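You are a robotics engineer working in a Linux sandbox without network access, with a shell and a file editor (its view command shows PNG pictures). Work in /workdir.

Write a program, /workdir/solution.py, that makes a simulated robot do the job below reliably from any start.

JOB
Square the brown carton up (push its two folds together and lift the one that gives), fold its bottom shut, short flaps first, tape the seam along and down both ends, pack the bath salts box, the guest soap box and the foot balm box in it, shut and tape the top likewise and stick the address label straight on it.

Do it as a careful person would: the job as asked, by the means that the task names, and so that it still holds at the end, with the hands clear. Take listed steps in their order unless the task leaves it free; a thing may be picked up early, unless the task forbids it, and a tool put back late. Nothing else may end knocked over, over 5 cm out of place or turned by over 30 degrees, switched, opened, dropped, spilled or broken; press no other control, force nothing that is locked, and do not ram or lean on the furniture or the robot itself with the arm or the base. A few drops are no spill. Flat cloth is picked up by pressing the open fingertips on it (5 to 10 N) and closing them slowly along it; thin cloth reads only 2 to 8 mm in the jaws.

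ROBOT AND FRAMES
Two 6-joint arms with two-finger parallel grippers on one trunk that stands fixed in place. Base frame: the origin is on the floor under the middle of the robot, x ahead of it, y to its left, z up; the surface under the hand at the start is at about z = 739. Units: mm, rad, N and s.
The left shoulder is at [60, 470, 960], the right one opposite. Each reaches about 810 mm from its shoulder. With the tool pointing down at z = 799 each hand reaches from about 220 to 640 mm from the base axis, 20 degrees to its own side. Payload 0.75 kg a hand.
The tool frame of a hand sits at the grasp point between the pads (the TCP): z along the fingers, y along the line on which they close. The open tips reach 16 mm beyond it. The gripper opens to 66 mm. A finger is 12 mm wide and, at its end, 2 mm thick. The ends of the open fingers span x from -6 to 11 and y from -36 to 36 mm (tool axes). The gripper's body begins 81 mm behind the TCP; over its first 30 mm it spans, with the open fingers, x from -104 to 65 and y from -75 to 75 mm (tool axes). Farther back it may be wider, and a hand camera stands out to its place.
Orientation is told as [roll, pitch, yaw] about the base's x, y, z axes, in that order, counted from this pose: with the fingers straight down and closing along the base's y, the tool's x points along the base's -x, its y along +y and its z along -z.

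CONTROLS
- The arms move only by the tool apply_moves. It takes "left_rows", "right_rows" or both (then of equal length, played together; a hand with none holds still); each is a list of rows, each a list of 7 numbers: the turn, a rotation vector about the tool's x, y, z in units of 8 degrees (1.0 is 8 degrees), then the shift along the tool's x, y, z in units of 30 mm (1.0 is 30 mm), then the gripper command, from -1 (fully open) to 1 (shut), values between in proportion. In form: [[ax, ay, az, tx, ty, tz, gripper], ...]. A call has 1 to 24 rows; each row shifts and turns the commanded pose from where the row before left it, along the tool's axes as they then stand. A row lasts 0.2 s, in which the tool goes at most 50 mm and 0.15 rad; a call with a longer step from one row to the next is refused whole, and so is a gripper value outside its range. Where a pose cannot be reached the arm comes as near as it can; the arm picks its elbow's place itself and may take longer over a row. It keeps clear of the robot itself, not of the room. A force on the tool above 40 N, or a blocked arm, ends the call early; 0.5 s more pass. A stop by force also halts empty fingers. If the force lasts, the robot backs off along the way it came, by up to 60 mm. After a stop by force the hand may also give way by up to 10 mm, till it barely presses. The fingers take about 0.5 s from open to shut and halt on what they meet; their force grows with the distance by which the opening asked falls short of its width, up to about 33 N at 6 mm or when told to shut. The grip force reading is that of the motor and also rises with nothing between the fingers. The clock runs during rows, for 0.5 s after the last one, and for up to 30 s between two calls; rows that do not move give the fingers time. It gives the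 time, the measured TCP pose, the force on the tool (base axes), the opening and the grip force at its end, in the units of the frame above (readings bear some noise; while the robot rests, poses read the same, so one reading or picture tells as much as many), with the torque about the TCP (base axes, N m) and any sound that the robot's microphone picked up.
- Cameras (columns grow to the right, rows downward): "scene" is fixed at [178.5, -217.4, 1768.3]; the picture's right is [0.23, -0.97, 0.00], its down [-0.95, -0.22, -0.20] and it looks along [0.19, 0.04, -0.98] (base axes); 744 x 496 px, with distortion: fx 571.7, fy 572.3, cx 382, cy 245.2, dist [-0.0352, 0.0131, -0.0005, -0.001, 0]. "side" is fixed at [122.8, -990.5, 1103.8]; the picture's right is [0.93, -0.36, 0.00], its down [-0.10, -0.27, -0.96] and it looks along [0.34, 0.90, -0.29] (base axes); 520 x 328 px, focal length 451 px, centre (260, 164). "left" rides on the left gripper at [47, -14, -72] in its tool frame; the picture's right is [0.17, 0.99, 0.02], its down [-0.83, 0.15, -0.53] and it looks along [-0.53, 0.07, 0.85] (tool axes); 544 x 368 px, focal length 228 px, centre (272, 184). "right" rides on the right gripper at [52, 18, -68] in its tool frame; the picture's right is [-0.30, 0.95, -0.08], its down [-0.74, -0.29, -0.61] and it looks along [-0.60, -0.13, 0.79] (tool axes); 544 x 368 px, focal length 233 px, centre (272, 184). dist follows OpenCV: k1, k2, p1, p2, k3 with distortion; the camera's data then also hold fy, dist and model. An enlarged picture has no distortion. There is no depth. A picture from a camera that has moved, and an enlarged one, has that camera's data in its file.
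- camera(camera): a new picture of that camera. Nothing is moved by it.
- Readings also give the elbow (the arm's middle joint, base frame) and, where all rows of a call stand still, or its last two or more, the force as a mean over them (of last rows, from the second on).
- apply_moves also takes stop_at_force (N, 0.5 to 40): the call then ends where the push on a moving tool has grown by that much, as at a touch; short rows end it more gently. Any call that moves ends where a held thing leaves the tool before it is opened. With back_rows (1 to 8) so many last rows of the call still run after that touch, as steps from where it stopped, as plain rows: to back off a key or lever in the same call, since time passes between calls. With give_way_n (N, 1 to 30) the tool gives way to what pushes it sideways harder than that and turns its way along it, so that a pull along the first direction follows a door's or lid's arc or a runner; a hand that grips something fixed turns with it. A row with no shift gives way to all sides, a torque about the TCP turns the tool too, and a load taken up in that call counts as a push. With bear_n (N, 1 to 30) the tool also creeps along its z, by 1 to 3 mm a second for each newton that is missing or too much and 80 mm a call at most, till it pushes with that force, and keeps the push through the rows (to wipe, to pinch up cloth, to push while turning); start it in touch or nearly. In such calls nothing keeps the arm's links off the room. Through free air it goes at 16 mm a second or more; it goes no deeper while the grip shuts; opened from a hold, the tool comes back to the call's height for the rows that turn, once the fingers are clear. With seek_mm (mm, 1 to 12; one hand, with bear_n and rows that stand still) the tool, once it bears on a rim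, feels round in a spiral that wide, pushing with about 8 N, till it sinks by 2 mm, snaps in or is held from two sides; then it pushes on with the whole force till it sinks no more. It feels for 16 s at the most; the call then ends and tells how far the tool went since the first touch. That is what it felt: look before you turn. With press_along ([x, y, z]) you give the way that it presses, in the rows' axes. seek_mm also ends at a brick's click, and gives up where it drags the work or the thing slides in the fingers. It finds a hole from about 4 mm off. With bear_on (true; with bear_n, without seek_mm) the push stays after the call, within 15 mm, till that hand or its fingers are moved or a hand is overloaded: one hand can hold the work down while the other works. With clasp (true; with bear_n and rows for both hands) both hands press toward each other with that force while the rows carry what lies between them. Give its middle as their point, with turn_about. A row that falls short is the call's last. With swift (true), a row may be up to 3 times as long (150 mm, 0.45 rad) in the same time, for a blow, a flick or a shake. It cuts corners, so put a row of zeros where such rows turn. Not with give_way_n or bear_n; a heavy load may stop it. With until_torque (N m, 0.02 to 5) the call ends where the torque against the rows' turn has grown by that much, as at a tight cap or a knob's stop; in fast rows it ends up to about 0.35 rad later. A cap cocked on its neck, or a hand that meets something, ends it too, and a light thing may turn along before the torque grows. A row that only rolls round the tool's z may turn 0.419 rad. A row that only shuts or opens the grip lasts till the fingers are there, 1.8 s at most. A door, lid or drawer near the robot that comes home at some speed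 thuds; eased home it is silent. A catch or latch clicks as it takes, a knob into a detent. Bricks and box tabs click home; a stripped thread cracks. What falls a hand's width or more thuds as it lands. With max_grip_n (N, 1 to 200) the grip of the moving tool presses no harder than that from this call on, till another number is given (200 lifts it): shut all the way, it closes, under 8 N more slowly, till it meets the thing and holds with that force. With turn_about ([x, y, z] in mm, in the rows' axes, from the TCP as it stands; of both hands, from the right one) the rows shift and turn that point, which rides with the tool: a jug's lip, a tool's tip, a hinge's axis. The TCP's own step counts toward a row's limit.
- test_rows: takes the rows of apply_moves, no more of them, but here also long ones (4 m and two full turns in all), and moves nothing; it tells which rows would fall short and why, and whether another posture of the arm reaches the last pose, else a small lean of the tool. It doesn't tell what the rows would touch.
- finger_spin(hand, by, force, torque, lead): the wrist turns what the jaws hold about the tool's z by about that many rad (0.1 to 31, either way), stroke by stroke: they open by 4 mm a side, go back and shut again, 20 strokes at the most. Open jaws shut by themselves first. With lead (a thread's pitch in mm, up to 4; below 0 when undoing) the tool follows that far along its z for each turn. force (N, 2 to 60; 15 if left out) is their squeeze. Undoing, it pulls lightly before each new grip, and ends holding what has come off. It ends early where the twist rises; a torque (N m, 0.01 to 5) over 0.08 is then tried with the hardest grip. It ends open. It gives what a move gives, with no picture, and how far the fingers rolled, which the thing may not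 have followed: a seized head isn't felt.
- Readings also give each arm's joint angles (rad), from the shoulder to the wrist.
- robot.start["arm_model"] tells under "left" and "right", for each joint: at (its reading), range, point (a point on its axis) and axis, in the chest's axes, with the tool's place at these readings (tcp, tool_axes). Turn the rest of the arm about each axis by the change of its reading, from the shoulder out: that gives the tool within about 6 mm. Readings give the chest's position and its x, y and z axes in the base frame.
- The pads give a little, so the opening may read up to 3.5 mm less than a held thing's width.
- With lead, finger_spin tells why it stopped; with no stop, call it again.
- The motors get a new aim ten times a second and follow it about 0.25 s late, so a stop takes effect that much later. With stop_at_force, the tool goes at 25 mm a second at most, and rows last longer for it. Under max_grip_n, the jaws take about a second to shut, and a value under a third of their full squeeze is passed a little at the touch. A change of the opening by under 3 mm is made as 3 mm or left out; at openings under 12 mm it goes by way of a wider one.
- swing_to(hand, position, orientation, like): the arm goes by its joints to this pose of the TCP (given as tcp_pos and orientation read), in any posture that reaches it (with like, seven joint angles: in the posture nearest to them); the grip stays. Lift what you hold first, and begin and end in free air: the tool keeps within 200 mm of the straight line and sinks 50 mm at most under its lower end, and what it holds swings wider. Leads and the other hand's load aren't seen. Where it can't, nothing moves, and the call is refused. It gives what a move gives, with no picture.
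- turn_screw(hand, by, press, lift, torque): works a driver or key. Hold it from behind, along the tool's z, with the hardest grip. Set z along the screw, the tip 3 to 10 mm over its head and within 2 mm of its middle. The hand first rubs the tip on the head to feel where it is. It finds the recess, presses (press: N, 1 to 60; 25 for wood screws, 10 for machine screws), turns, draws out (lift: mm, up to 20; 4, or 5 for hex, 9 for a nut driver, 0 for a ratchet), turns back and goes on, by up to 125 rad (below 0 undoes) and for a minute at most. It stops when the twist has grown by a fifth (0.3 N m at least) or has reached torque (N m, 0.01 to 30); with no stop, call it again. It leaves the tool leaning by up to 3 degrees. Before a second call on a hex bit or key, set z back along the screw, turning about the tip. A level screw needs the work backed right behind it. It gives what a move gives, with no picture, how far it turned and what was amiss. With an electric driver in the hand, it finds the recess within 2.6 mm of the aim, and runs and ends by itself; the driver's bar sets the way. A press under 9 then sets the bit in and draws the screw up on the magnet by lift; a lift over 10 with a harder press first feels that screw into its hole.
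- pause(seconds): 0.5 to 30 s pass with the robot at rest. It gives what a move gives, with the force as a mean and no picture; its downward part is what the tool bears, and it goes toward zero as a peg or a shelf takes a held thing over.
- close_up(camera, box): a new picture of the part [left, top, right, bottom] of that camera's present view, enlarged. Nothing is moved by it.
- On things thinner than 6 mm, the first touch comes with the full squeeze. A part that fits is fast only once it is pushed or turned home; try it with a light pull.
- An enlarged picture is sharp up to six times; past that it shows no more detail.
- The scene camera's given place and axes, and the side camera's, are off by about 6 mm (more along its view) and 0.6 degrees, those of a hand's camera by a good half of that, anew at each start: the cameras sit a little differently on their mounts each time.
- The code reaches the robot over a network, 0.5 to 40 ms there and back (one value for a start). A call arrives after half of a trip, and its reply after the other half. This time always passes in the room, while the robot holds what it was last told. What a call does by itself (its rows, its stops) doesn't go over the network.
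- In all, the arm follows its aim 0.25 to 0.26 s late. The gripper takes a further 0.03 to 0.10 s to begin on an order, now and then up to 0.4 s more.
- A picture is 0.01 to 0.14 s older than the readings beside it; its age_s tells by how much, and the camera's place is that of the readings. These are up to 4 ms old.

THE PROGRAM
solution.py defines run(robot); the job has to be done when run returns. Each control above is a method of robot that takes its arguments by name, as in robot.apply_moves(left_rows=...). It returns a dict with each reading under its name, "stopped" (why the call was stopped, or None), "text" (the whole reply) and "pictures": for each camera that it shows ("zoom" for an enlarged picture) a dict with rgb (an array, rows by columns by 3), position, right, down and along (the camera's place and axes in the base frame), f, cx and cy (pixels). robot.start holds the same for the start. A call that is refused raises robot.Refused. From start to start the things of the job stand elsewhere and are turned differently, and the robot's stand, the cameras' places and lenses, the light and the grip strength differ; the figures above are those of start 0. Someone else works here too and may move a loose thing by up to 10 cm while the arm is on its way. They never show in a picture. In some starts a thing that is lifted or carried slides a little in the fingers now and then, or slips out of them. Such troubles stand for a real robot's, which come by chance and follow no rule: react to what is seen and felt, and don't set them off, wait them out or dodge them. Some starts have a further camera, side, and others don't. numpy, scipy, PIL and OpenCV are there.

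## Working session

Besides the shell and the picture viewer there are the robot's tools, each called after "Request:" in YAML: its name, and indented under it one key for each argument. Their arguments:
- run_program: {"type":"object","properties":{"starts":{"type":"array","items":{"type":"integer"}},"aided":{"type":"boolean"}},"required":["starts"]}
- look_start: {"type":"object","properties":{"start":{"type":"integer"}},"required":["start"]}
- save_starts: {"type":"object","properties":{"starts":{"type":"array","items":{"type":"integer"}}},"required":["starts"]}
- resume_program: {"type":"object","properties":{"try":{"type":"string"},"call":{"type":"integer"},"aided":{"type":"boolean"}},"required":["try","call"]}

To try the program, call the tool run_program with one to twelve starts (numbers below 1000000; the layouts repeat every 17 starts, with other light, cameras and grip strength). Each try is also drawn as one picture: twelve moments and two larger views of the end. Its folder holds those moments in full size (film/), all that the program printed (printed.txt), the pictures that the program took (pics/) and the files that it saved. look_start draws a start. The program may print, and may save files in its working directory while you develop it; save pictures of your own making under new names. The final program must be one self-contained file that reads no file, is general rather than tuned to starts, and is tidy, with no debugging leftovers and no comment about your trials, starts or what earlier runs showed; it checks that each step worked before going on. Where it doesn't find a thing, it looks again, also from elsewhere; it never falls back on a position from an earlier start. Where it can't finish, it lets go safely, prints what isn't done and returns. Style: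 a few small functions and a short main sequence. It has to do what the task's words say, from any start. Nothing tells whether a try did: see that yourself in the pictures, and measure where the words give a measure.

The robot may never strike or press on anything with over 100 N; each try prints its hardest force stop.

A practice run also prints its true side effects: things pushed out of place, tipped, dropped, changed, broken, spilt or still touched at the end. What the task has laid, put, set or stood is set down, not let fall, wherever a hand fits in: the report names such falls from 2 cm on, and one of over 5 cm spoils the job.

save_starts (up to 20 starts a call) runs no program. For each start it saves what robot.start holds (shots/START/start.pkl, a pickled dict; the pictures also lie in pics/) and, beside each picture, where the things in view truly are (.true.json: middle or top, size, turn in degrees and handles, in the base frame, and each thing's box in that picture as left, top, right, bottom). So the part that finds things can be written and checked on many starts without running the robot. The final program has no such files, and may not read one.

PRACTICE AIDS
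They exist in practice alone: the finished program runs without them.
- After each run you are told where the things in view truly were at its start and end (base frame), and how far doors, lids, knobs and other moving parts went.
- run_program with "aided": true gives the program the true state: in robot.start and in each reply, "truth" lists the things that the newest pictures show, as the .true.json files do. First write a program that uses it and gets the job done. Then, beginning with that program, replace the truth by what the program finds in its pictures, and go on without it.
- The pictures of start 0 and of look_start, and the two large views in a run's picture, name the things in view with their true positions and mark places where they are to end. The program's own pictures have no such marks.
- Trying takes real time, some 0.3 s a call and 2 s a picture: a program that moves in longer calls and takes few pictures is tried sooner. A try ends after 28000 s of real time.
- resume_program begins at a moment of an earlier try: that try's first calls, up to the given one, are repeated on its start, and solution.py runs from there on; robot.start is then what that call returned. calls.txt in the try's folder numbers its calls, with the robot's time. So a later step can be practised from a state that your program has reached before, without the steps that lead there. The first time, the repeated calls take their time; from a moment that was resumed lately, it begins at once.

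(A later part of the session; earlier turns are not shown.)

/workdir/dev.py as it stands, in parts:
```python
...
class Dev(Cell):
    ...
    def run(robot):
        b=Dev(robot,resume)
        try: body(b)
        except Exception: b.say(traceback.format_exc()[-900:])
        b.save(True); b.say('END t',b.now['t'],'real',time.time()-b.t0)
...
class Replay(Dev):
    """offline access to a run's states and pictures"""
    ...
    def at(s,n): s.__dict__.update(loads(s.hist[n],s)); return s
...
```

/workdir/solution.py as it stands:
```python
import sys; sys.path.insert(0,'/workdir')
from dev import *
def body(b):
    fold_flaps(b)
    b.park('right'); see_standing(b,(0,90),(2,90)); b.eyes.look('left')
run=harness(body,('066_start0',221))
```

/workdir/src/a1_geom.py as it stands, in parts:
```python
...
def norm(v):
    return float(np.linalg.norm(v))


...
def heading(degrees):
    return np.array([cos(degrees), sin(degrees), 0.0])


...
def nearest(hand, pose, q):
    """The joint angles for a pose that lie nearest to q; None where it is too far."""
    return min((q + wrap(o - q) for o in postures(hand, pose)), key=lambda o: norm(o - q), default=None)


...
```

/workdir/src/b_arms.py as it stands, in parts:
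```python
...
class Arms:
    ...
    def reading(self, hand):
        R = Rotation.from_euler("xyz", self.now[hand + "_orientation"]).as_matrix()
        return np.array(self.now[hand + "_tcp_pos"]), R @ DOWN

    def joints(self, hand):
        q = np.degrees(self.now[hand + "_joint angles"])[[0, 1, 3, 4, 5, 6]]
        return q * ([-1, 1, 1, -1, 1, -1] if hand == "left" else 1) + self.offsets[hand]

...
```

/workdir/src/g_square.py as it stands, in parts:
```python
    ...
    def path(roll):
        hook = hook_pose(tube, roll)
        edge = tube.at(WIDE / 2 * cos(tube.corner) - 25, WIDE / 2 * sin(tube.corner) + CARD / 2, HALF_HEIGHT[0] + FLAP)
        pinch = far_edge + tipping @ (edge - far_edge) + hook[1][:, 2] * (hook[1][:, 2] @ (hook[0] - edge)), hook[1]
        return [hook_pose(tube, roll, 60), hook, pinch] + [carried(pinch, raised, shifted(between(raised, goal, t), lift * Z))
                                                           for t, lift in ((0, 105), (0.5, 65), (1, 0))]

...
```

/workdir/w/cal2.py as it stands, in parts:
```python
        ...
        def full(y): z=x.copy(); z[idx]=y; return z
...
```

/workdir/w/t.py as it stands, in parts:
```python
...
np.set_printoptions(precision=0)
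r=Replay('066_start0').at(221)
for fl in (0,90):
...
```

View /workdir/w/a.png

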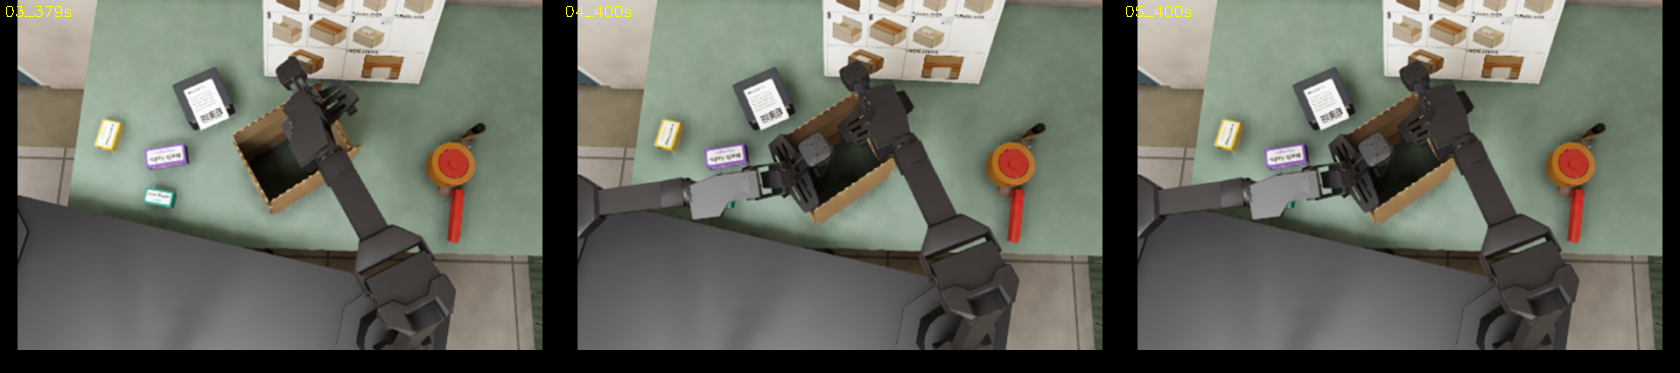

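```bash
cd /workdir && cat > w/fr.py <<'E'
import sys; sys.path[:0]=['/workdir']
from dev import *
import matplotlib; matplotlib.use('Agg'); import matplotlib.pyplot as plt
fig,ax=plt.subplots(2,6,figsize=(18,7))
for run,lo in(('071_start0',2),('069_start0',222),('066_start0',222)):
  r=Replay(run)
  for i,h in enumerate(HANDS):
    D=[];prev=None
    for n in sorted(r.hist):
        if n<lo: continue
        r.at(n); q=nearest(h,r.reading(h),r.joints(h)); c=nearest(h,r.sent[h],r.joints(h))
        if q is None or c is None: prev=None; continue
        if prev is not None and norm(c-q)>0.01 and norm(c-prev[1])>0.01: D.append(np.r_[c-prev[1],c-q,q-prev[0]])
        prev=q,c
    D=np.array(D)
    if len(D):
      for j in range(6): ax[i,j].plot(np.arcsinh(D[:,12+j]*3),D[:,6+j],'.',ms=4); ax[i,j].set_ylim(-4,4); ax[i,j].grid(True); ax[i,j].set_title(f'{h} j{j+1}')
plt.tight_layout(); plt.savefig('/workdir/w/a.png',dpi=85)
E
python3 w/fr.py
```

```text
Traceback (most recent call last):
  File "/workdir/w/fr.py", line 3, in <module>
    import matplotlib; matplotlib.use('Agg'); import matplotlib.pyplot as plt
    ^^^^^^^^^^^^^^^^^
ModuleNotFoundError: No module named 'matplotlib'
```

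View /workdir/w/a.png

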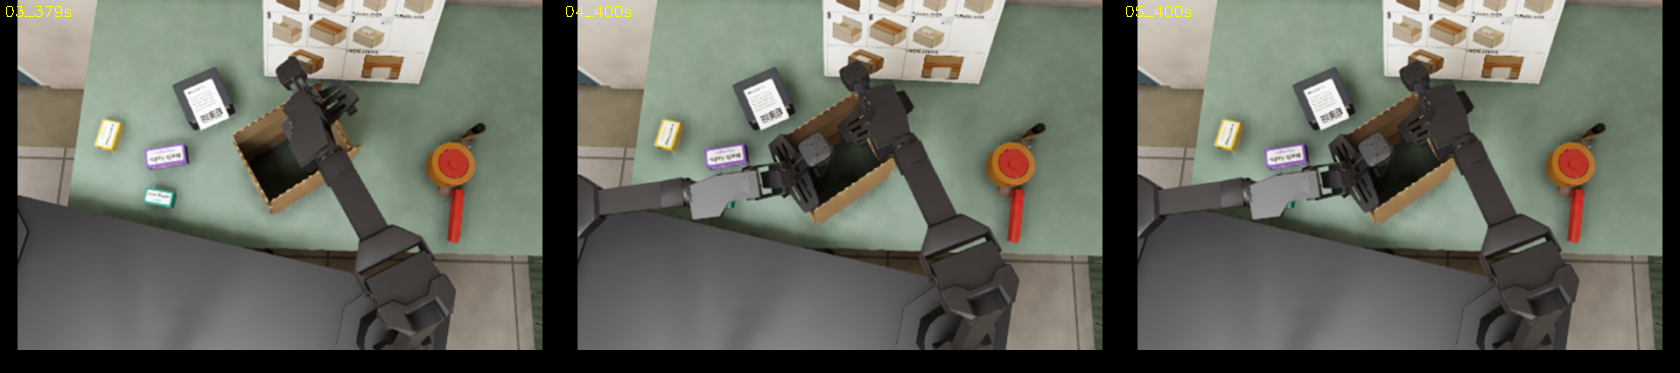

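```bash
cd /workdir && cat > w/fr.py <<'E'
import sys; sys.path[:0]=['/workdir']
from dev import *
np.set_printoptions(precision=2)
im=np.full((600,1560,3),255,np.uint8)
for run,lo in(('071_start0',2),('069_start0',222),('066_start0',222)):
  r=Replay(run)
  for i,h in enumerate(HANDS):
    prev=None
    for n in sorted(r.hist):
        if n<lo: continue
        r.at(n); q=nearest(h,r.reading(h),r.joints(h)); c=nearest(h,r.sent[h],r.joints(h))
        if q is None or c is None: prev=None; continue
        if prev is not None and norm(c-q)>0.01 and norm(c-prev[1])>0.01:
            for j in range(6): cv2.circle(im,(int(130+260*j+20*np.arcsinh((q-prev[0])[j]*3)),int(150+300*i-35*np.clip((c-q)[j],-4,4))),2,(200,0,0),-1)
            if run[:3]=='071' and 235<=n<=253 and h=='left': print(n,'dq',q-prev[0],'lead',c-q)
        prev=q,c
for i in range(2):
  for k in range(-4,5): cv2.line(im,(0,150+300*i+35*k),(1560,150+300*i+35*k),(0,0,0) if k==0 else (200,200,200))
for j in range(6): cv2.line(im,(130+260*j,0),(130+260*j,600),(0,0,0)); cv2.line(im,(260*j,0),(260*j,600),(0,0,255))
cv2.imwrite('/workdir/w/a.png',im)
E
python3 w/fr.py
```

```text
235 dq [-105.45   39.98  -44.41   18.2   -31.37  -63.83] lead [ 0.28 -0.35 -0.97 -0.01 -0.14  0.28]
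236 dq [ 0.1   1.    5.98  1.61 -7.06 -2.61] lead [ 0.17 -0.44  0.16  0.71 -0.67 -0.64]
237 dq [ 0.18 -0.01  0.51  0.88 -1.22 -1.09] lead [ 0.17 -0.85 -0.2   0.55 -0.1  -0.2 ]
238 dq [ 0.05 -0.01 -0.04 -0.02  0.51  0.16] lead [ 0.11 -1.25 -0.55  0.37 -0.04  0.12]
239 dq [-0.01  0.06 -0.34 -0.24  0.47  0.72] lead [ 0.06 -1.68 -0.58  0.44 -0.45 -0.3 ]
240 dq [-0.02 -0.01 -0.03  0.37 -0.53 -0.54] lead [ 0.03 -2.09 -0.59  0.17 -0.31 -0.21]
241 dq [ 0.22  0.07 -3.44 -0.91  1.26  1.25] lead [ 0.24 -0.39 -0.79 -0.09 -0.23 -0.02]
249 dq [ 0.07  2.93 -1.26 -0.19  0.63  0.33] lead [ 0.17 -0.53 -0.13 -0.04 -0.23  0.08]
250 dq [ 0.67  3.64 -5.69 -1.16  1.89  1.86] lead [ 0.2  -0.24 -0.92 -0.14  0.06  0.21]
251 dq [ 0.29  3.33 -4.87 -0.68  0.64  1.  ] lead [ 0.46  0.2  -0.99 -0.19  0.38  0.37]
252 dq [ 0.73  3.57 -2.99 -0.18  0.33  0.57] lead [ 0.1  -0.49 -0.78 -0.25 -0.17  0.22]
253 dq [ 0.15  1.45 -0.7  -0.16 -0.91  0.19] lead [ 0.14 -0.17 -0.64  0.07 -0.48 -0.21]
```

View /workdir/w/a.png

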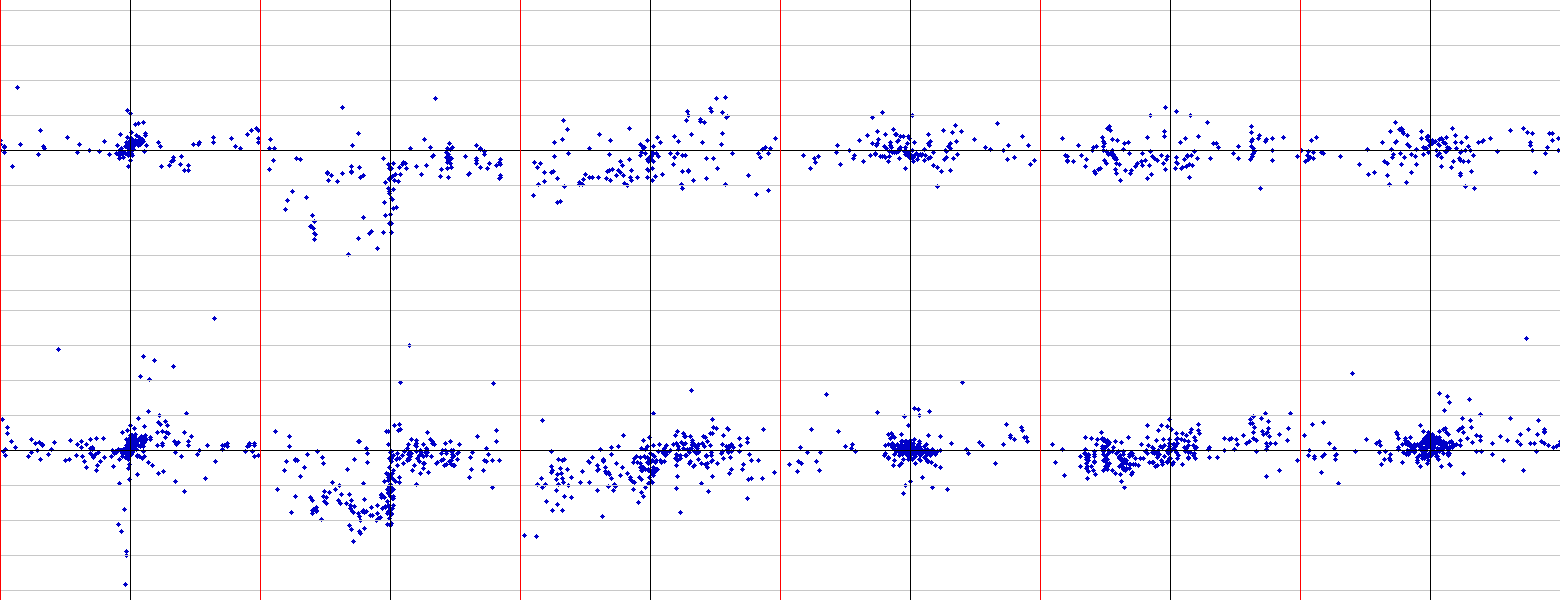

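```bash
cd /workdir && cat > w/fr2.py <<'E'
import sys; sys.path[:0]=['/workdir']
from dev import *
np.set_printoptions(precision=2)
for run in ['071_start0','066_start0']+[d[-10:] for d in glob.glob('/workdir/runs/05[89]_start[38]')]+[d.split('/')[-1] for d in glob.glob('/workdir/runs/06[01]_start*')]:
  r=Replay(run)
  for i,h in enumerate(HANDS):
    prev=None; D=[]
    for n in sorted(r.hist):
        r.at(n); q=nearest(h,r.reading(h),r.joints(h)); c=nearest(h,r.sent[h],r.joints(h))
        if q is None or c is None: prev=None; continue
        if prev is not None and norm(c-q)>0.01 and norm(c-prev[1])>0.01 and np.abs(q-prev[0]).max()<20:
            p,R=r.reading(h); o=heading(q[0]); e=60*cos(q[1])+300*sin(q[1]); w=e+300*sin(q[1]+q[2]); t=(p-SHOULDER[h])@o
            D.append(np.r_[q-prev[0],c-q,e,w,t])
        prev=q,c
    D=np.array(D)
    if not len(D): continue
    l2=(D[:,12]+D[:,13]+.5*D[:,14])/2.5/400; l3=(D[:,13]+.5*D[:,14]-1.5*D[:,12])/1.5/300; s=run+' '+h[0]
    for j,l in (1,l2),(2,l3),(4,1+0*l2):
      for m in D[:,j]<-.25,D[:,j]>.25:
        v=(D[:,6+j]/l)[m]
        if len(v): s+=' | %.2f~%.2f n%d'%(np.median(v),1.48*np.median(abs(v-np.median(v))),len(v))
    print(s)
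    if run=='066_start0' and h=='right': m=D[:,1]<-.25; print(np.array(sorted(zip(l2[m],D[m,7])))[::3].T)
E
python3 w/fr2.py
```

```text
071_start0 l | -0.65~0.57 n27 | -0.23~0.25 n31 | -0.64~0.31 n28 | -0.11~1.05 n33 | -0.13~0.37 n43 | 0.08~0.37 n28
071_start0 r | -2.03~0.43 n23 | -0.22~0.24 n30 | -0.57~0.40 n22 | -0.06~0.35 n36 | -0.14~0.26 n45 | 0.27~0.39 n28
066_start0 l | -0.69~0.40 n24 | -0.24~0.23 n24 | -0.64~0.38 n20 | -0.13~1.07 n28 | -0.13~0.37 n36 | 0.19~0.43 n20
066_start0 r | -2.13~0.30 n34 | -0.13~0.31 n45 | -0.73~0.55 n33 | 0.02~0.33 n58 | -0.28~0.29 n64 | 0.29~0.36 n30
[[ 0.47  0.62  0.67  0.73  0.79  0.81  0.83  0.83  0.88  0.93  0.99  1.  ]
 [-1.01  0.24 -0.09 -1.43 -0.21 -1.79 -1.87 -1.72 -2.25 -2.28 -1.53 -2.6 ]]
058_start3 l | -0.97~1.65 n8 | -0.21~0.29 n13 | -0.72~0.47 n20 | -0.23~0.65 n6 | -0.27~0.24 n17 | 0.02~0.64 n15
058_start3 r | -0.91~0.57 n6 | -0.12~0.45 n6 | -0.57~0.38 n6 | 1.17~0.19 n5 | -0.19~0.09 n7 | 0.01~0.11 n3
058_start8 l | -1.73~1.25 n6 | -0.42~0.20 n5 | -0.55~0.42 n9 | -0.07~0.52 n8 | -0.11~0.65 n13 | 0.18~0.45 n9
058_start8 r | -1.14~0.00 n1 | -0.26~0.00 n1 | -0.63~0.08 n3 | -0.14~0.07 n2 | -0.44~0.15 n2
061_start0 l | -0.69~0.39 n20 | -0.23~0.22 n20 | -0.78~0.29 n19 | -0.14~0.92 n24 | -0.11~0.34 n30 | 0.21~0.31 n19
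061_start0 r | -1.67~1.34 n15 | -0.28~0.30 n13 | -0.42~0.18 n12 | -0.26~0.19 n13 | 0.03~0.32 n17 | 0.31~0.27 n17
060_start0 l | -0.56~2.02 n23 | -0.24~0.19 n16 | -0.64~0.38 n14 | -0.11~0.43 n29 | -0.13~0.40 n27 | 0.20~0.26 n16
060_start0 r | -1.97~0.99 n11 | -0.27~0.14 n8 | -0.38~0.18 n8 | -0.25~0.19 n9 | 0.03~0.36 n11 | 0.33~0.27 n13
```

```bash
cd /workdir && wc -l src/*.py dev.py dry.py && cat src/a1_geom.py src/a2_solids.py
```

```text
  174 src/a1_geom.py
   49 src/a2_solids.py
  175 src/b_arms.py
  184 src/c1_sight.py
   39 src/c2_carton.py
  132 src/c3_find.py
   67 src/d_calibrate.py
   96 src/e_cell.py
   95 src/f_boxes.py
  217 src/g_square.py
  176 src/h_flaps.py
   95 dev.py
   52 dry.py
 1551 total
import collections
import contextlib
import itertools
import re

import cv2
import numpy as np
from scipy import ndimage, optimize
from scipy.spatial.transform import Rotation

X, Y, Z = np.eye(3)
HANDS = ("left", "right")


class Failed(Exception):
    """A step of the job could not be done."""


# ---------------------------------------------------------------- geometry (mm, degrees)

def turn(axis, degrees):
    return Rotation.from_rotvec(np.radians(degrees) * np.asarray(axis, float)).as_matrix()


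def rotvec(R):
    return np.degrees(Rotation.from_matrix(R).as_rotvec())


def norm(v):
    return float(np.linalg.norm(v))


def unit(v):
    return np.asarray(v, float) / norm(v)


def sin(degrees):
    return np.sin(np.radians(degrees))


def cos(degrees):
    return np.cos(np.radians(degrees))


def heading(degrees):
    return np.array([cos(degrees), sin(degrees), 0.0])


def bearing(v):
    return float(np.degrees(np.arctan2(v[1], v[0])))


def wrap(degrees, period=360):
    return (degrees + period / 2) % period - period / 2


def leaning(toward, tilt, roll=0):
    """Tool axes with the fingers tilted from straight down toward a level direction."""
    z = sin(tilt) * toward - cos(tilt) * Z
    x = -cos(tilt) * toward - sin(tilt) * Z
    return np.column_stack([x, np.cross(z, x), z]) @ turn(Z, roll)


def tips_at(point, R):
    """The tool pose that puts the fingertips on a point."""
    return np.asarray(point, float) - R @ TIP, R


def shifted(pose, by):
    return pose[0] + by, pose[1]


def between(a, b, t):
    return a[0] + t * (b[0] - a[0]), a[1] @ turn(rotvec(a[1].T @ b[1]), t)


# ---------------------------------------------------------------- the arms' kinematics

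TIP = np.array([2.5, 0, 16])
SHOULDER = {"left": np.array([60.0, 470, 960]), "right": np.array([60.0, -470, 960])}
LIMITS = np.array([[-175, 175], [-104, 70], [2, 178], [-175, 175], [-105, 126], [-175, 175]])


def about_y(a):
    return np.array([[cos(a), 0, sin(a)], [0, 1, 0], [-sin(a), 0, cos(a)]])


def about_z(a):
    return np.array([[cos(a), -sin(a), 0], [sin(a), cos(a), 0], [0, 0, 1]])


def outward(hand, point):
    """The level direction from a shoulder to a point."""
    return heading(bearing(point - SHOULDER[hand]))


def forward(hand, q):
    upper = about_z(q[0]) @ about_y(q[1])
    lower = upper @ about_y(q[2])
    R = lower @ about_z(q[3]) @ about_y(q[4]) @ about_z(q[5])
    return SHOULDER[hand] + upper @ [60, 0, 300] + 300 * lower[:, 2] + 200 * R[:, 2], R


def postures(hand, pose):
    """Both sets of joint angles that give a tool pose; none where it is too far."""
    d = pose[0] - 200 * pose[1][:, 2] - SHOULDER[hand]
    upper, crook = np.hypot(60, 300), bearing([300, 60])
    if norm(d) > 598:
        return []
    bend = np.degrees(np.arccos(max(-1, (d @ d - upper ** 2 - 300 ** 2) / (600 * upper))))
    lift = bearing([d[2], norm(d[:2])]) - bearing([upper + 300 * cos(bend), 300 * sin(bend)]) - crook
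    M = (about_z(bearing(d)) @ about_y(lift + bend + crook)).T @ pose[1]
    nod = np.degrees(np.arccos(np.clip(M[2, 2], -1, 1)))
    return [np.array([bearing(d), lift, bend + crook, bearing(s * M[:2, 2]), s * nod,
                      bearing([-s * M[2, 0], s * M[2, 1]])]) for s in (1, -1)]


def eased(hand, pose, length=580):
    """A pose, leaned about its fingertips as far as the arm's length asks for."""
    for tilt in range(0, 70, 2):
        leaned = tips_at(pose[0] + pose[1] @ TIP, turn(np.cross(outward(hand, pose[0]), Z), tilt) @ pose[1])
        if norm(leaned[0] - 200 * leaned[1][:, 2] - SHOULDER[hand]) < length:
            break
    return leaned


def nearest(hand, pose, q):
    """The joint angles for a pose that lie nearest to q; None where it is too far."""
    return min((q + wrap(o - q) for o in postures(hand, pose)), key=lambda o: norm(o - q), default=None)


def nudged(hand, pose, q, by):
    """Where a pose that rides on the hand gets to when the joints turn on from q."""
    (p0, R0), (p1, R1) = forward(hand, q), forward(hand, q + by)
    return p1 + R1 @ R0.T @ (pose[0] - p0), R1 @ R0.T @ pose[1]


def leeway(q):
    """Degrees left to the nearest joint limit, or to a wrist too straight to steer."""
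    return float(min(*(q - LIMITS[:, 0]), *(LIMITS[:, 1] - q), abs(q[4]) - 12))


def follow(hand, q, path):
    """The joint angles at the end of a path begun at q, and the least leeway on it."""
    least, a = leeway(q), forward(hand, q)
    for b in path:
        n = int(max(norm(b[0] - a[0]) / 20, norm(rotvec(a[1].T @ b[1])) / 6)) + 1
        for k in range(1, n + 1):
            q = nearest(hand, between(a, b, k / n), q)
            if q is None:
                return q, -180
            least = min(least, leeway(q))
        a = b
    return q, least


def best_posture(hand, path):
    """The posture in which to begin a path, and the leeway that it keeps."""
    rated = [(q, follow(hand, q, path[1:])[1]) for q in postures(hand, path[0])]
    return max(rated, key=lambda r: min(r[1], 25) - abs(r[0][3]) / 30, default=(None, -180))


def place_with_wrist(hand, q, point):
    """Joint angles that bring the tool to a point with the wrist joints as in q."""
    q = q.copy()
    for _ in range(8):
        p = forward(hand, q)[0]
        if norm(point - p) < 0.1:
            break
        J = np.column_stack([forward(hand, q + e)[0] - p for e in 0.1 * np.eye(6)[:3]]) * 10
        q[:3] += np.clip(np.linalg.solve(J.T @ J + 0.01 * np.eye(3), J.T @ (point - p)), -10, 10)
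        q[2] = np.clip(q[2], 30, 170)
    return q


# ---------------------------------------------------------------- solids, as lists of blocks

def block(origin, R, low, high):
    low, high = np.asarray(low, float), np.asarray(high, float)
    return origin + R @ (low + high) / 2, R, np.abs(high - low) / 2


def finger_blocks(pose, width):
    slices = (4, 16, 8, 5), (-14, 4, 14, 11), (-34, -14, 21, 18), (-75, -34, 29, 22)
    return [block(*pose, [-x, s * width / 2, low], [x, s * (width / 2 + y), high])
            for low, high, x, y in slices for s in (1, -1)]


def body_blocks(hand, pose):
    """The gripper's body with its cameras, the wrist and the forearm."""
    parts = (([-30, -75, -100], [30, 75, -77]), ([-112, -26, -138], [15, 26, -95]),
             ([15, -28, -105], [65, 28, -66]), ([-36, -36, -225], [36, 36, -125]))
    blocks = [block(*pose, *part) for part in parts]
    for q in postures(hand, pose)[:1]:
        blocks.append(block(pose[0] - 200 * pose[1][:, 2], about_z(q[0]) @ about_y(q[1] + q[2]),
                            [-30, -30, -300], [30, 30, 20]))
    return blocks


def gaps(some, others):
    """How far each block is at least from each of the others; below 0 they overlap."""
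    ca, Ra, ha = (np.array(v)[:, None] for v in zip(*some))
    cb, Rb, hb = (np.array(v)[None] for v in zip(*others))
    A, B = np.broadcast_arrays(Ra.swapaxes(-1, -2), Rb.swapaxes(-1, -2))
    across = np.cross(A[:, :, :, None], B[:, :, None]).reshape(*A.shape[:2], 9, 3) + 1e-9
    axes = np.concatenate([A, B, across / np.linalg.norm(across, axis=-1, keepdims=True)], axis=2)
    spans = sum((np.abs(axes @ R) * h[:, :, None]).sum(-1) for R, h in ((Ra, ha), (Rb, hb)))
    return (np.abs((axes * (ca - cb)[:, :, None]).sum(-1)) - spans).max(-1)


def hand_blocks(hand, pose, width=66):
    return finger_blocks(pose, width) + body_blocks(hand, pose)


def gap(some, others):
    return float(gaps(some, others).min()) if some and others else np.inf


def corners(blocks):
    return np.array([c + R @ (h * s) for c, R, h in blocks for s in itertools.product((1, -1), repeat=3)])


TRUNK = [block(np.zeros(3), np.eye(3), [-200, -600, 600], [172, 600, 842])]
```

```bash
cd /workdir && cat src/b_arms.py src/h_flaps.py
```

```text
# ---------------------------------------------------------------- moving

DOWN = np.diag([-1.0, 1, -1])


class Arms:
    """Moves the two hands and keeps the books on what they were last told."""

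    def __init__(self, robot):
        self.robot, self.now, self.sounds = robot, robot.start, []
        self.grip = {h: -1.0 for h in HANDS}
        self.offsets = {h: np.zeros(6) for h in HANDS}
        self.aim, self.sent, self.unsure = {}, {}, set()
        self.take_stock(*HANDS)

    def call(self, control, **arguments):
        reply = getattr(self.robot, control)(**arguments)
        if "left_tcp_pos" in reply:
            self.now = reply
        self.sounds += re.findall(r"rip|snap|thud", " ".join(re.findall(r"heard.*", reply["text"])))
        return reply

    def take_stock(self, *hands):
        for hand in hands:
            self.aim[hand], self.sent[hand] = self.pose(hand), self.reading(hand)
        self.unsure.update(hands)

    def reading(self, hand):
        R = Rotation.from_euler("xyz", self.now[hand + "_orientation"]).as_matrix()
        return np.array(self.now[hand + "_tcp_pos"]), R @ DOWN

    def joints(self, hand):
        q = np.degrees(self.now[hand + "_joint angles"])[[0, 1, 3, 4, 5, 6]]
        return q * ([-1, 1, 1, -1, 1, -1] if hand == "left" else 1) + self.offsets[hand]

    def pose(self, hand):
        return nudged(hand, self.reading(hand), self.joints(hand) - self.offsets[hand], self.offsets[hand])

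    def tips(self, hand):
        p, R = self.pose(hand)
        return p + R @ TIP

    def width(self, hand):
        return self.now[hand + "_grip_width"]

    def as_read(self, hand, way):
        """What the arm has to be told in order to go truly through these poses."""
        q, told = self.joints(hand), []
        for pose in way:
            q = q if (near := nearest(hand, pose, q)) is None else near
            told.append(nudged(hand, pose, q, -self.offsets[hand]))
        return told

    def play(self, ways, **options):
        """Send lists of poses, a row for each. Tells whether all of them were run."""
        count = max(map(len, ways.values()))
        told = {h: [self.sent[h]] + self.as_read(h, w + w[-1:] * (count - len(w))) for h, w in ways.items()}
        parts = [max(row_count(w[i], w[i + 1], 49, 8.5) for w in told.values()) for i in range(count)]
        told = {h: w[:1] + [between(a, b, (k + 1) / n) for a, b, n in zip(w, w[1:], parts) for k in range(n)]
                for h, w in told.items()}
        for i in range(0, sum(parts), 24):
            rows = {h + "_rows": [np.r_[rotvec(a[1].T @ b[1]) / 8, a[1].T @ (b[0] - a[0]) / 30, self.grip[h]].tolist()
                                  for a, b in zip(w[i:i + 24], w[i + 1:])] for h, w in told.items()}
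            reply = self.call("apply_moves", **rows, **options)
            short = re.search(r"(left|right) hand out of reach.*?row (\d+)", reply["text"])
            self.sent.update({h: w[i + int(short[2]) if short else min(i + 24, sum(parts))] for h, w in told.items()})
            if reply["stopped"] or short:
                self.aim.update({h: nudged(h, self.sent[h], self.joints(h), self.offsets[h]) for h in ways})
                self.take_stock(*(HANDS if reply["stopped"] else [short[1]]))
                return False
        self.aim.update({h: w[-1] for h, w in ways.items()})
        if "bear_n" in options:
            self.take_stock(*ways)
        return True

    def move(self, left=None, right=None, speed=150, rest=0, **options):
        """Take one hand or both in straight lines through a pose or a list of poses."""
        paths = as_paths(left, right)
        ways = {h: [self.aim[h]] for h in paths}
        for i in range(max(map(len, paths.values()))):
            legs = {h: (ways[h][-1], p[min(i, len(p) - 1)]) for h, p in paths.items()}
            n = max(row_count(a, b, speed / 5, min(8, speed / 15)) for a, b in legs.values())
            for h, (a, b) in legs.items():
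                ways[h] += [between(a, b, k / n) for k in range(1, n + 1)]
        return self.play({h: w[1:] + w[-1:] * rest for h, w in ways.items()}, **options)

    def shift(self, left=None, right=None, **options):
        return self.move(**{h: shifted(self.aim[h], by) for h, by in zip(HANDS, (left, right))
                            if by is not None}, **options)

    def settle(self, left=None, right=None, within=2.0, pressing=np.zeros(3), tries=4, **options):
        """Aim past what the soft joints leave undone till the hands are as wanted, but for the way they press."""
        goals = {h: p[0] for h, p in as_paths(left, right).items()}
        for _ in range(tries):
            lags = {h: (np.eye(3) - np.outer(pressing, pressing)) @ (p - self.pose(h)[0]) for h, (p, _) in goals.items()}
            fixes = {h: (self.aim[h][0] + lag * min(1, 25 / norm(lag)), goals[h][1] @ self.pose(h)[1].T @ self.aim[h][1])
                     for h, lag in lags.items() if norm(lag) > within}
            if not fixes or not self.move(**fixes, **options):
                break

    def arrive(self, left=None, right=None, within=2.0, **options):
        """Move, and settle on the last poses."""
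        if not self.move(left, right, **options):
            raise Failed("an arm was stopped on its way")
        self.settle(**{h: path[-1] for h, path in as_paths(left, right).items()}, within=within)

    def leading(self, hand, pose):
        """A pose plus the lead by which the aim now runs ahead of the hand."""
        p, R = self.pose(hand)
        return pose[0] + self.aim[hand][0] - p, self.aim[hand][1] @ R.T @ pose[1]

    def track(self, left=None, right=None, speed=100):
        """Follow paths under load, pose by pose, making up for what the joints give."""
        paths = as_paths(left, right)
        return all(self.move(**{h: self.leading(h, pose) for h, pose in zip(paths, poses)}, speed=speed)
                   for poses in zip(*paths.values()))

    def bear(self, hand, force):
        """Press straight down, till the hand is moved again."""
        self.play({hand: [self.aim[hand]] * 10}, bear_n=force, bear_on=True, press_along=(-self.reading(hand)[1][2]).tolist())

    def jaws(self, rest=3, force=200, **widths):
        self.grip.update({h: 1 - w / 33 for h, w in widths.items()})
        return self.play({h: [self.aim[h]] * (1 + rest) for h in widths}, max_grip_n=force)

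    def reach(self, left=None, right=None, height=1060, **widths):
        """Go through free air to where paths begin, in postures that suit the whole paths."""
        self.grip.update({h[:-6]: 1 - w / 33 for h, w in widths.items()})
        goals = {h: best_posture(h, path) for h, path in as_paths(left, right).items()}
        if min(room for _, room in goals.values()) < 0:
            raise Failed("a place is out of reach")
        if not any(self.play({h: swing(h, self.joints(h), q, height) + [forward(h, q)] * 2
                               for h, (q, _) in goals.items()}) for _ in range(3)):
            raise Failed("an arm was stopped on its way")
        for hand in self.unsure & set(goals):
            p, R = self.sent[hand]
            with contextlib.suppress(self.robot.Refused):
                self.call("swing_to", hand=hand, position=p.tolist(), like=list(self.now[hand + "_joint angles"]),
                          orientation=Rotation.from_matrix(R @ DOWN).as_euler("xyz").tolist())
                self.unsure.remove(hand)


def swing(hand, q, goal, height):
    """Poses that lead up, across and down from one posture to another, turning the wrist while high."""
    way, ends = [q], [forward(hand, q)[0], forward(hand, goal)[0]]
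    high = [SHOULDER[hand] + outward(hand, p) * np.clip(norm((p - SHOULDER[hand])[:2]), 330, 500)
            + Z * (max(height, p[2]) - SHOULDER[hand][2]) for p in ends]
    for point, wrist in (high[0], q[3:]), (high[1], goal[3:]), (ends[1], goal[3:]):
        p, w = forward(hand, q)[0], q[3:].copy()
        steps = np.linspace(0, 1, int(max(norm(point - p) / 10, np.abs(wrist - w).sum() / 3)) + 2)[1:]
        steerable = np.cumsum((np.abs(w[1] + steps * (wrist[1] - w[1])) > 20) + 0.001)
        for t, twist in zip(steps, steerable / steerable[-1]):
            q = place_with_wrist(hand, np.r_[q[:3], w + [twist, t, t] * (wrist - w)], p + t * (point - p))
            way.append(q)
    return thinned(hand, way + [goal])


def as_paths(left, right):
    return {h: [p] if isinstance(p, tuple) else list(p) for h, p in zip(HANDS, (left, right)) if p is not None}


def thinned(hand, way):
    """As few poses of a fine joint path as a row's limits allow."""
    kept = way[:1]
    for q, ahead in zip(way, way[1:]):
        if row_count(forward(hand, kept[-1]), forward(hand, ahead), 46, 8) > 1 or np.abs(ahead - kept[-1]).max() > 14:
            kept.append(q)
    return [forward(hand, q) for q in kept[1:] + way[-1:]]


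def row_count(a, b, step, angle):
    return int(max(norm(b[0] - a[0]) / step, norm(rotvec(a[1].T @ b[1])) / angle)) + 1



# ---------------------------------------------------------------- folding the flaps

FRONT, RIGHT, BACK, LEFT = range(4)


def standing(cell, x, y, yaw, corner=90, flaps=(0,) * 8):
    """The carton on its open lower flaps or, once these are shut, on its bottom."""
    height = HALF_HEIGHT[0] + (CARD / 2 if flaps[4] else FLAP)
    return Carton(np.array([x, y, cell.table + height]), about_z(yaw), corner, tuple(flaps))


def working_room(cell):
    return [block(*standing(cell, *cell.workplace)[:2], [-170, -110, -130], [170, 110, 130])]


def hinge(carton, side):
    """The frame of an upper flap's hinge: x along it, y inward, z up."""
    middle, R, half = carton.blocks()[3 * side]
    return middle + half[2] * R[:, 2], R


def flap_angle(view, carton, side):
    """The angle at which a flap's fluted edge shows; the old one where it doesn't."""
    origin, R = hinge(carton, side)
    angles, along = np.arange(-50, 100.0), np.arange(-60, 61, 2) * (1 if side % 2 else 1.5)
    edge = origin + along[:, None] * R[:, 0] + FLAP * (sin(angles)[:, None] * R[:, 1] + cos(angles)[:, None] * Z)[:, None]
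    tone = np.log(sample(view.bright, view.pixels(edge)) + 0.08)
    flutes = np.percentile(np.abs(tone[:, 2:] - tone[:, :-2]), 50, axis=1)
    flutes *= 1 - np.abs(angles - carton.flaps[side]) / 200
    return angles[flutes.argmax()] if flutes.max() > 0.07 else carton.flaps[side]


def see_standing(cell, *expected):
    """Find the standing carton again, with the angles of its upper flaps; some are expected anew as (side, angle)."""
    old = cell.carton
    view = cell.eyes.around(old.middle, 260)
    mask = view.mask(BROWN)

    def model(x):
        return standing(cell, *x[:4], (*x[4:], *old.flaps[4:]))

    x = np.array([*old.middle[:2], old.yaw, old.corner, *(dict(expected).get(i, old.flaps[i]) for i in range(4))])
    for reaches in (30, 12), (20, 8), (8, 4):
        x, seen = fit(lambda x: [(view, view.pose, model(x).blocks(), mask)], x, [30, 30, 10, 6, 6, 6, 6, 6], reaches, inner=True)
        x[4:] = [flap_angle(view, model(x), side) for side in range(4)]
    cell.carton = model(x)
    cell.angles("seen", x, seen * 100, tcarton(cell)[0] if cell.truth else "")  # DEV
    return cell.carton


def pinch_pose(frame, axes, angle, radius=44):
    R = turn(frame[1][:, 0], -angle)
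    return eased("right", tips_at(frame[0] + radius * R @ Z, R @ axes))


def on_flap(frame, angle, off=0):
    """The point on a flap's outer face at which a finger pushes it."""
    radius = np.interp(angle, [20, 90, 120], [62, 44, 36])
    return frame[0] + frame[1] @ turn(X, -angle) @ [0, -CARD / 2 - off, radius]


def astride(frame, axes, point, width=66):
    """The upright hand astride a hinge, with the tip of its outer finger on a point."""
    return eased("right", tips_at(point + width / 2 * frame[1][:, 1], axes))


def across(carton, side):
    """The upright right hand with its jaws across a flap."""
    return about_z(carton.yaw + carton.corner * (side % 2)) @ DOWN


def bend_flap(cell, side, angle):
    """Turn a flap in a pinch; it springs back about half way."""
    frame, axes, begin = hinge(cell.carton, side), across(cell.carton, side), cell.carton.flaps[side]
    arc = [pinch_pose(frame, axes, a) for a in np.linspace(begin, angle, 5)]
    cell.reach(right=[pinch_pose(frame, axes, begin, 100)] + arc, right_width=50, height=1020)
    cell.arrive(right=arc[0])
    cell.jaws(right=0)
    arc = [shifted(cell.leading("right", pose), -10 * Z) for pose in arc]
    cell.move(right=arc, speed=100, rest=25)
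    cell.move(right=arc[3:1:-1], speed=100)
    cell.jaws(right=66)
    cell.move(right=pinch_pose(frame, axes, 0, 110))
    see_standing(cell, (side, (begin + angle) / 2))


def push_short_flaps(cell):
    """Push the short flaps down in turn, while the other hand keeps the light carton from sliding."""
    near, far, axes = hinge(cell.carton, LEFT), hinge(cell.carton, RIGHT), across(cell.carton, RIGHT)
    steps = {side: [(cell.carton.flaps[side], 14)] + [(a, 0) for a in np.linspace(cell.carton.flaps[side], 112, 8)] for side in (LEFT, RIGHT)}
    left = [eased("left", tips_at(on_flap(near, *step), leaning(near[1][:, 1], 40))) for step in steps[LEFT]]
    right = [astride(far, axes, on_flap(far, *step)) for step in steps[RIGHT]]
    cell.reach([eased("left", shifted(left[0], 45 * Z))] + left, [shifted(right[0], 45 * Z)] + right, height=1020, left_width=0, right_width=66)
    cell.arrive(left[0], right[0])
    cell.move(cell.leading("left", between(left[0], left[1], 0.75)), cell.leading("right", right[1]))
    cell.grip["right"] = -0.4
    for pose in right[2:]:
        cell.move(right=shifted(pose, -4 * far[1][:, 1]), speed=70)
        cell.angles("right", far[1].T @ (cell.tips("right") - far[0]) - 23 * Y)  # DEV
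    for pose in left[1:]:
        cell.move(pose, speed=70)
        cell.angles("left", near[1].T @ (cell.tips("left") - near[0]))  # DEV
    cell.call("pause", seconds=5)
    cell.move(left[-3:3:-1] + [eased("left", shifted(left[3], 50 * Z))], right[-3:3:-1] + [shifted(right[3], 50 * Z)], speed=100)
    cell.park("left")
    see_standing(cell, (LEFT, 62), (RIGHT, 62))


def crease(cell, side):
    """Squeeze a short flap toward its wall, so far that it stays level afterwards."""
    frame, axes = hinge(cell.carton, side), across(cell.carton, side)

    def pose(inward, height, width=66):
        return astride(frame, axes, frame[0] + frame[1] @ [0, inward, height], width)

    cell.reach(right=pose(-16, 100), right_width=66, height=1000)
    cell.arrive(right=pose(-16, 40))
    for step in (-15, 15, 66), (-13, -8, 66), (-6, -28, 66), (-2, -28, 44), (-2, -28, 20):
        cell.grip["right"] = 1 - step[2] / 33
        cell.track(right=pose(*step))
    cell.angles(cell.width("right"), frame[1].T @ (cell.tips("right") - frame[0]))  # DEV
    cell.call("pause", seconds=6)
    cell.grip["right"] = -1
    cell.move(right=[cell.leading("right", pose(-10, h)) for h in (-20, 110)], speed=60)
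    see_standing(cell, (side, 92))


def hold_pose(carton, along=-88):
    """The open left hand on both long flaps."""
    return tips_at(carton.at(along, 0, HALF_HEIGHT[0] + CARD), leaning(carton.axes[:, 0], 40))


def long_flap_paths(carton):
    far, near = hinge(carton, BACK), hinge(carton, FRONT)
    axes = leaning(heading(carton.yaw - 35), 62)
    return ([tips_at(far[0] + far[1] @ [14, inward, height], axes) for inward, height in ((-24, 105), (-12, 58), (66, 42), (66, 10))],
            [tips_at(point + 38 * near[1][:, 0], leaning(near[1][:, 1], 40))
             for point in [on_flap(near, 0, 20) + 45 * Z, on_flap(near, 0, 20)] + [on_flap(near, a) for a in range(15, 91, 15)]])


def fold_long_flaps(cell):
    """The right hand folds the near flap against the left one's support, and holds it while that folds the far one."""
    (left, right), hold = long_flap_paths(cell.carton), hold_pose(cell.carton)
    cell.reach(left + [hold], right, height=1020, left_width=0, right_width=66)
    cell.arrive(left[1], right[1])
    cell.move(right=right[2:], speed=70)
    cell.angles("near"); cell.show()  # DEV
    cell.bear("right", 16)
    cell.angles("near")  # DEV
    cell.move(left[2], speed=70)  # DEV
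    cell.angles("far", cell.carton.axes.T @ (cell.tips("left") - cell.carton.middle))  # DEV
    cell.move(left[2:], speed=70)
    cell.angles("far", cell.carton.axes.T @ (cell.tips("left") - cell.carton.middle))  # DEV
    cell.bear("left", 16)
    cell.call("pause", seconds=5)
    cell.angles("far", cell.carton.axes.T @ (cell.tips("left") - cell.carton.middle)); cell.show()  # DEV
    hold = hold_pose(see_standing(cell, (FRONT, 90), (BACK, 90)))
    cell.shift(70 * Z, speed=80)
    cell.grip["left"] = -1
    cell.arrive(shifted(hold, 55 * Z))
    cell.move(cell.leading("left", shifted(hold, 4 * Z)), speed=60)
    cell.bear("left", 20)
    cell.shift(right=80 * Z)
    cell.angles("held", cell.carton.axes.T @ (cell.tips("left") - cell.carton.middle)); cell.show()  # DEV


def fold_flaps(cell):
    bend_flap(cell, RIGHT, 45)
    push_short_flaps(cell)
    for side in LEFT, RIGHT:
        assert cell.carton.flaps[side] > 45
        crease(cell, side)
        assert cell.carton.flaps[side] > 75
    fold_long_flaps(cell)
```

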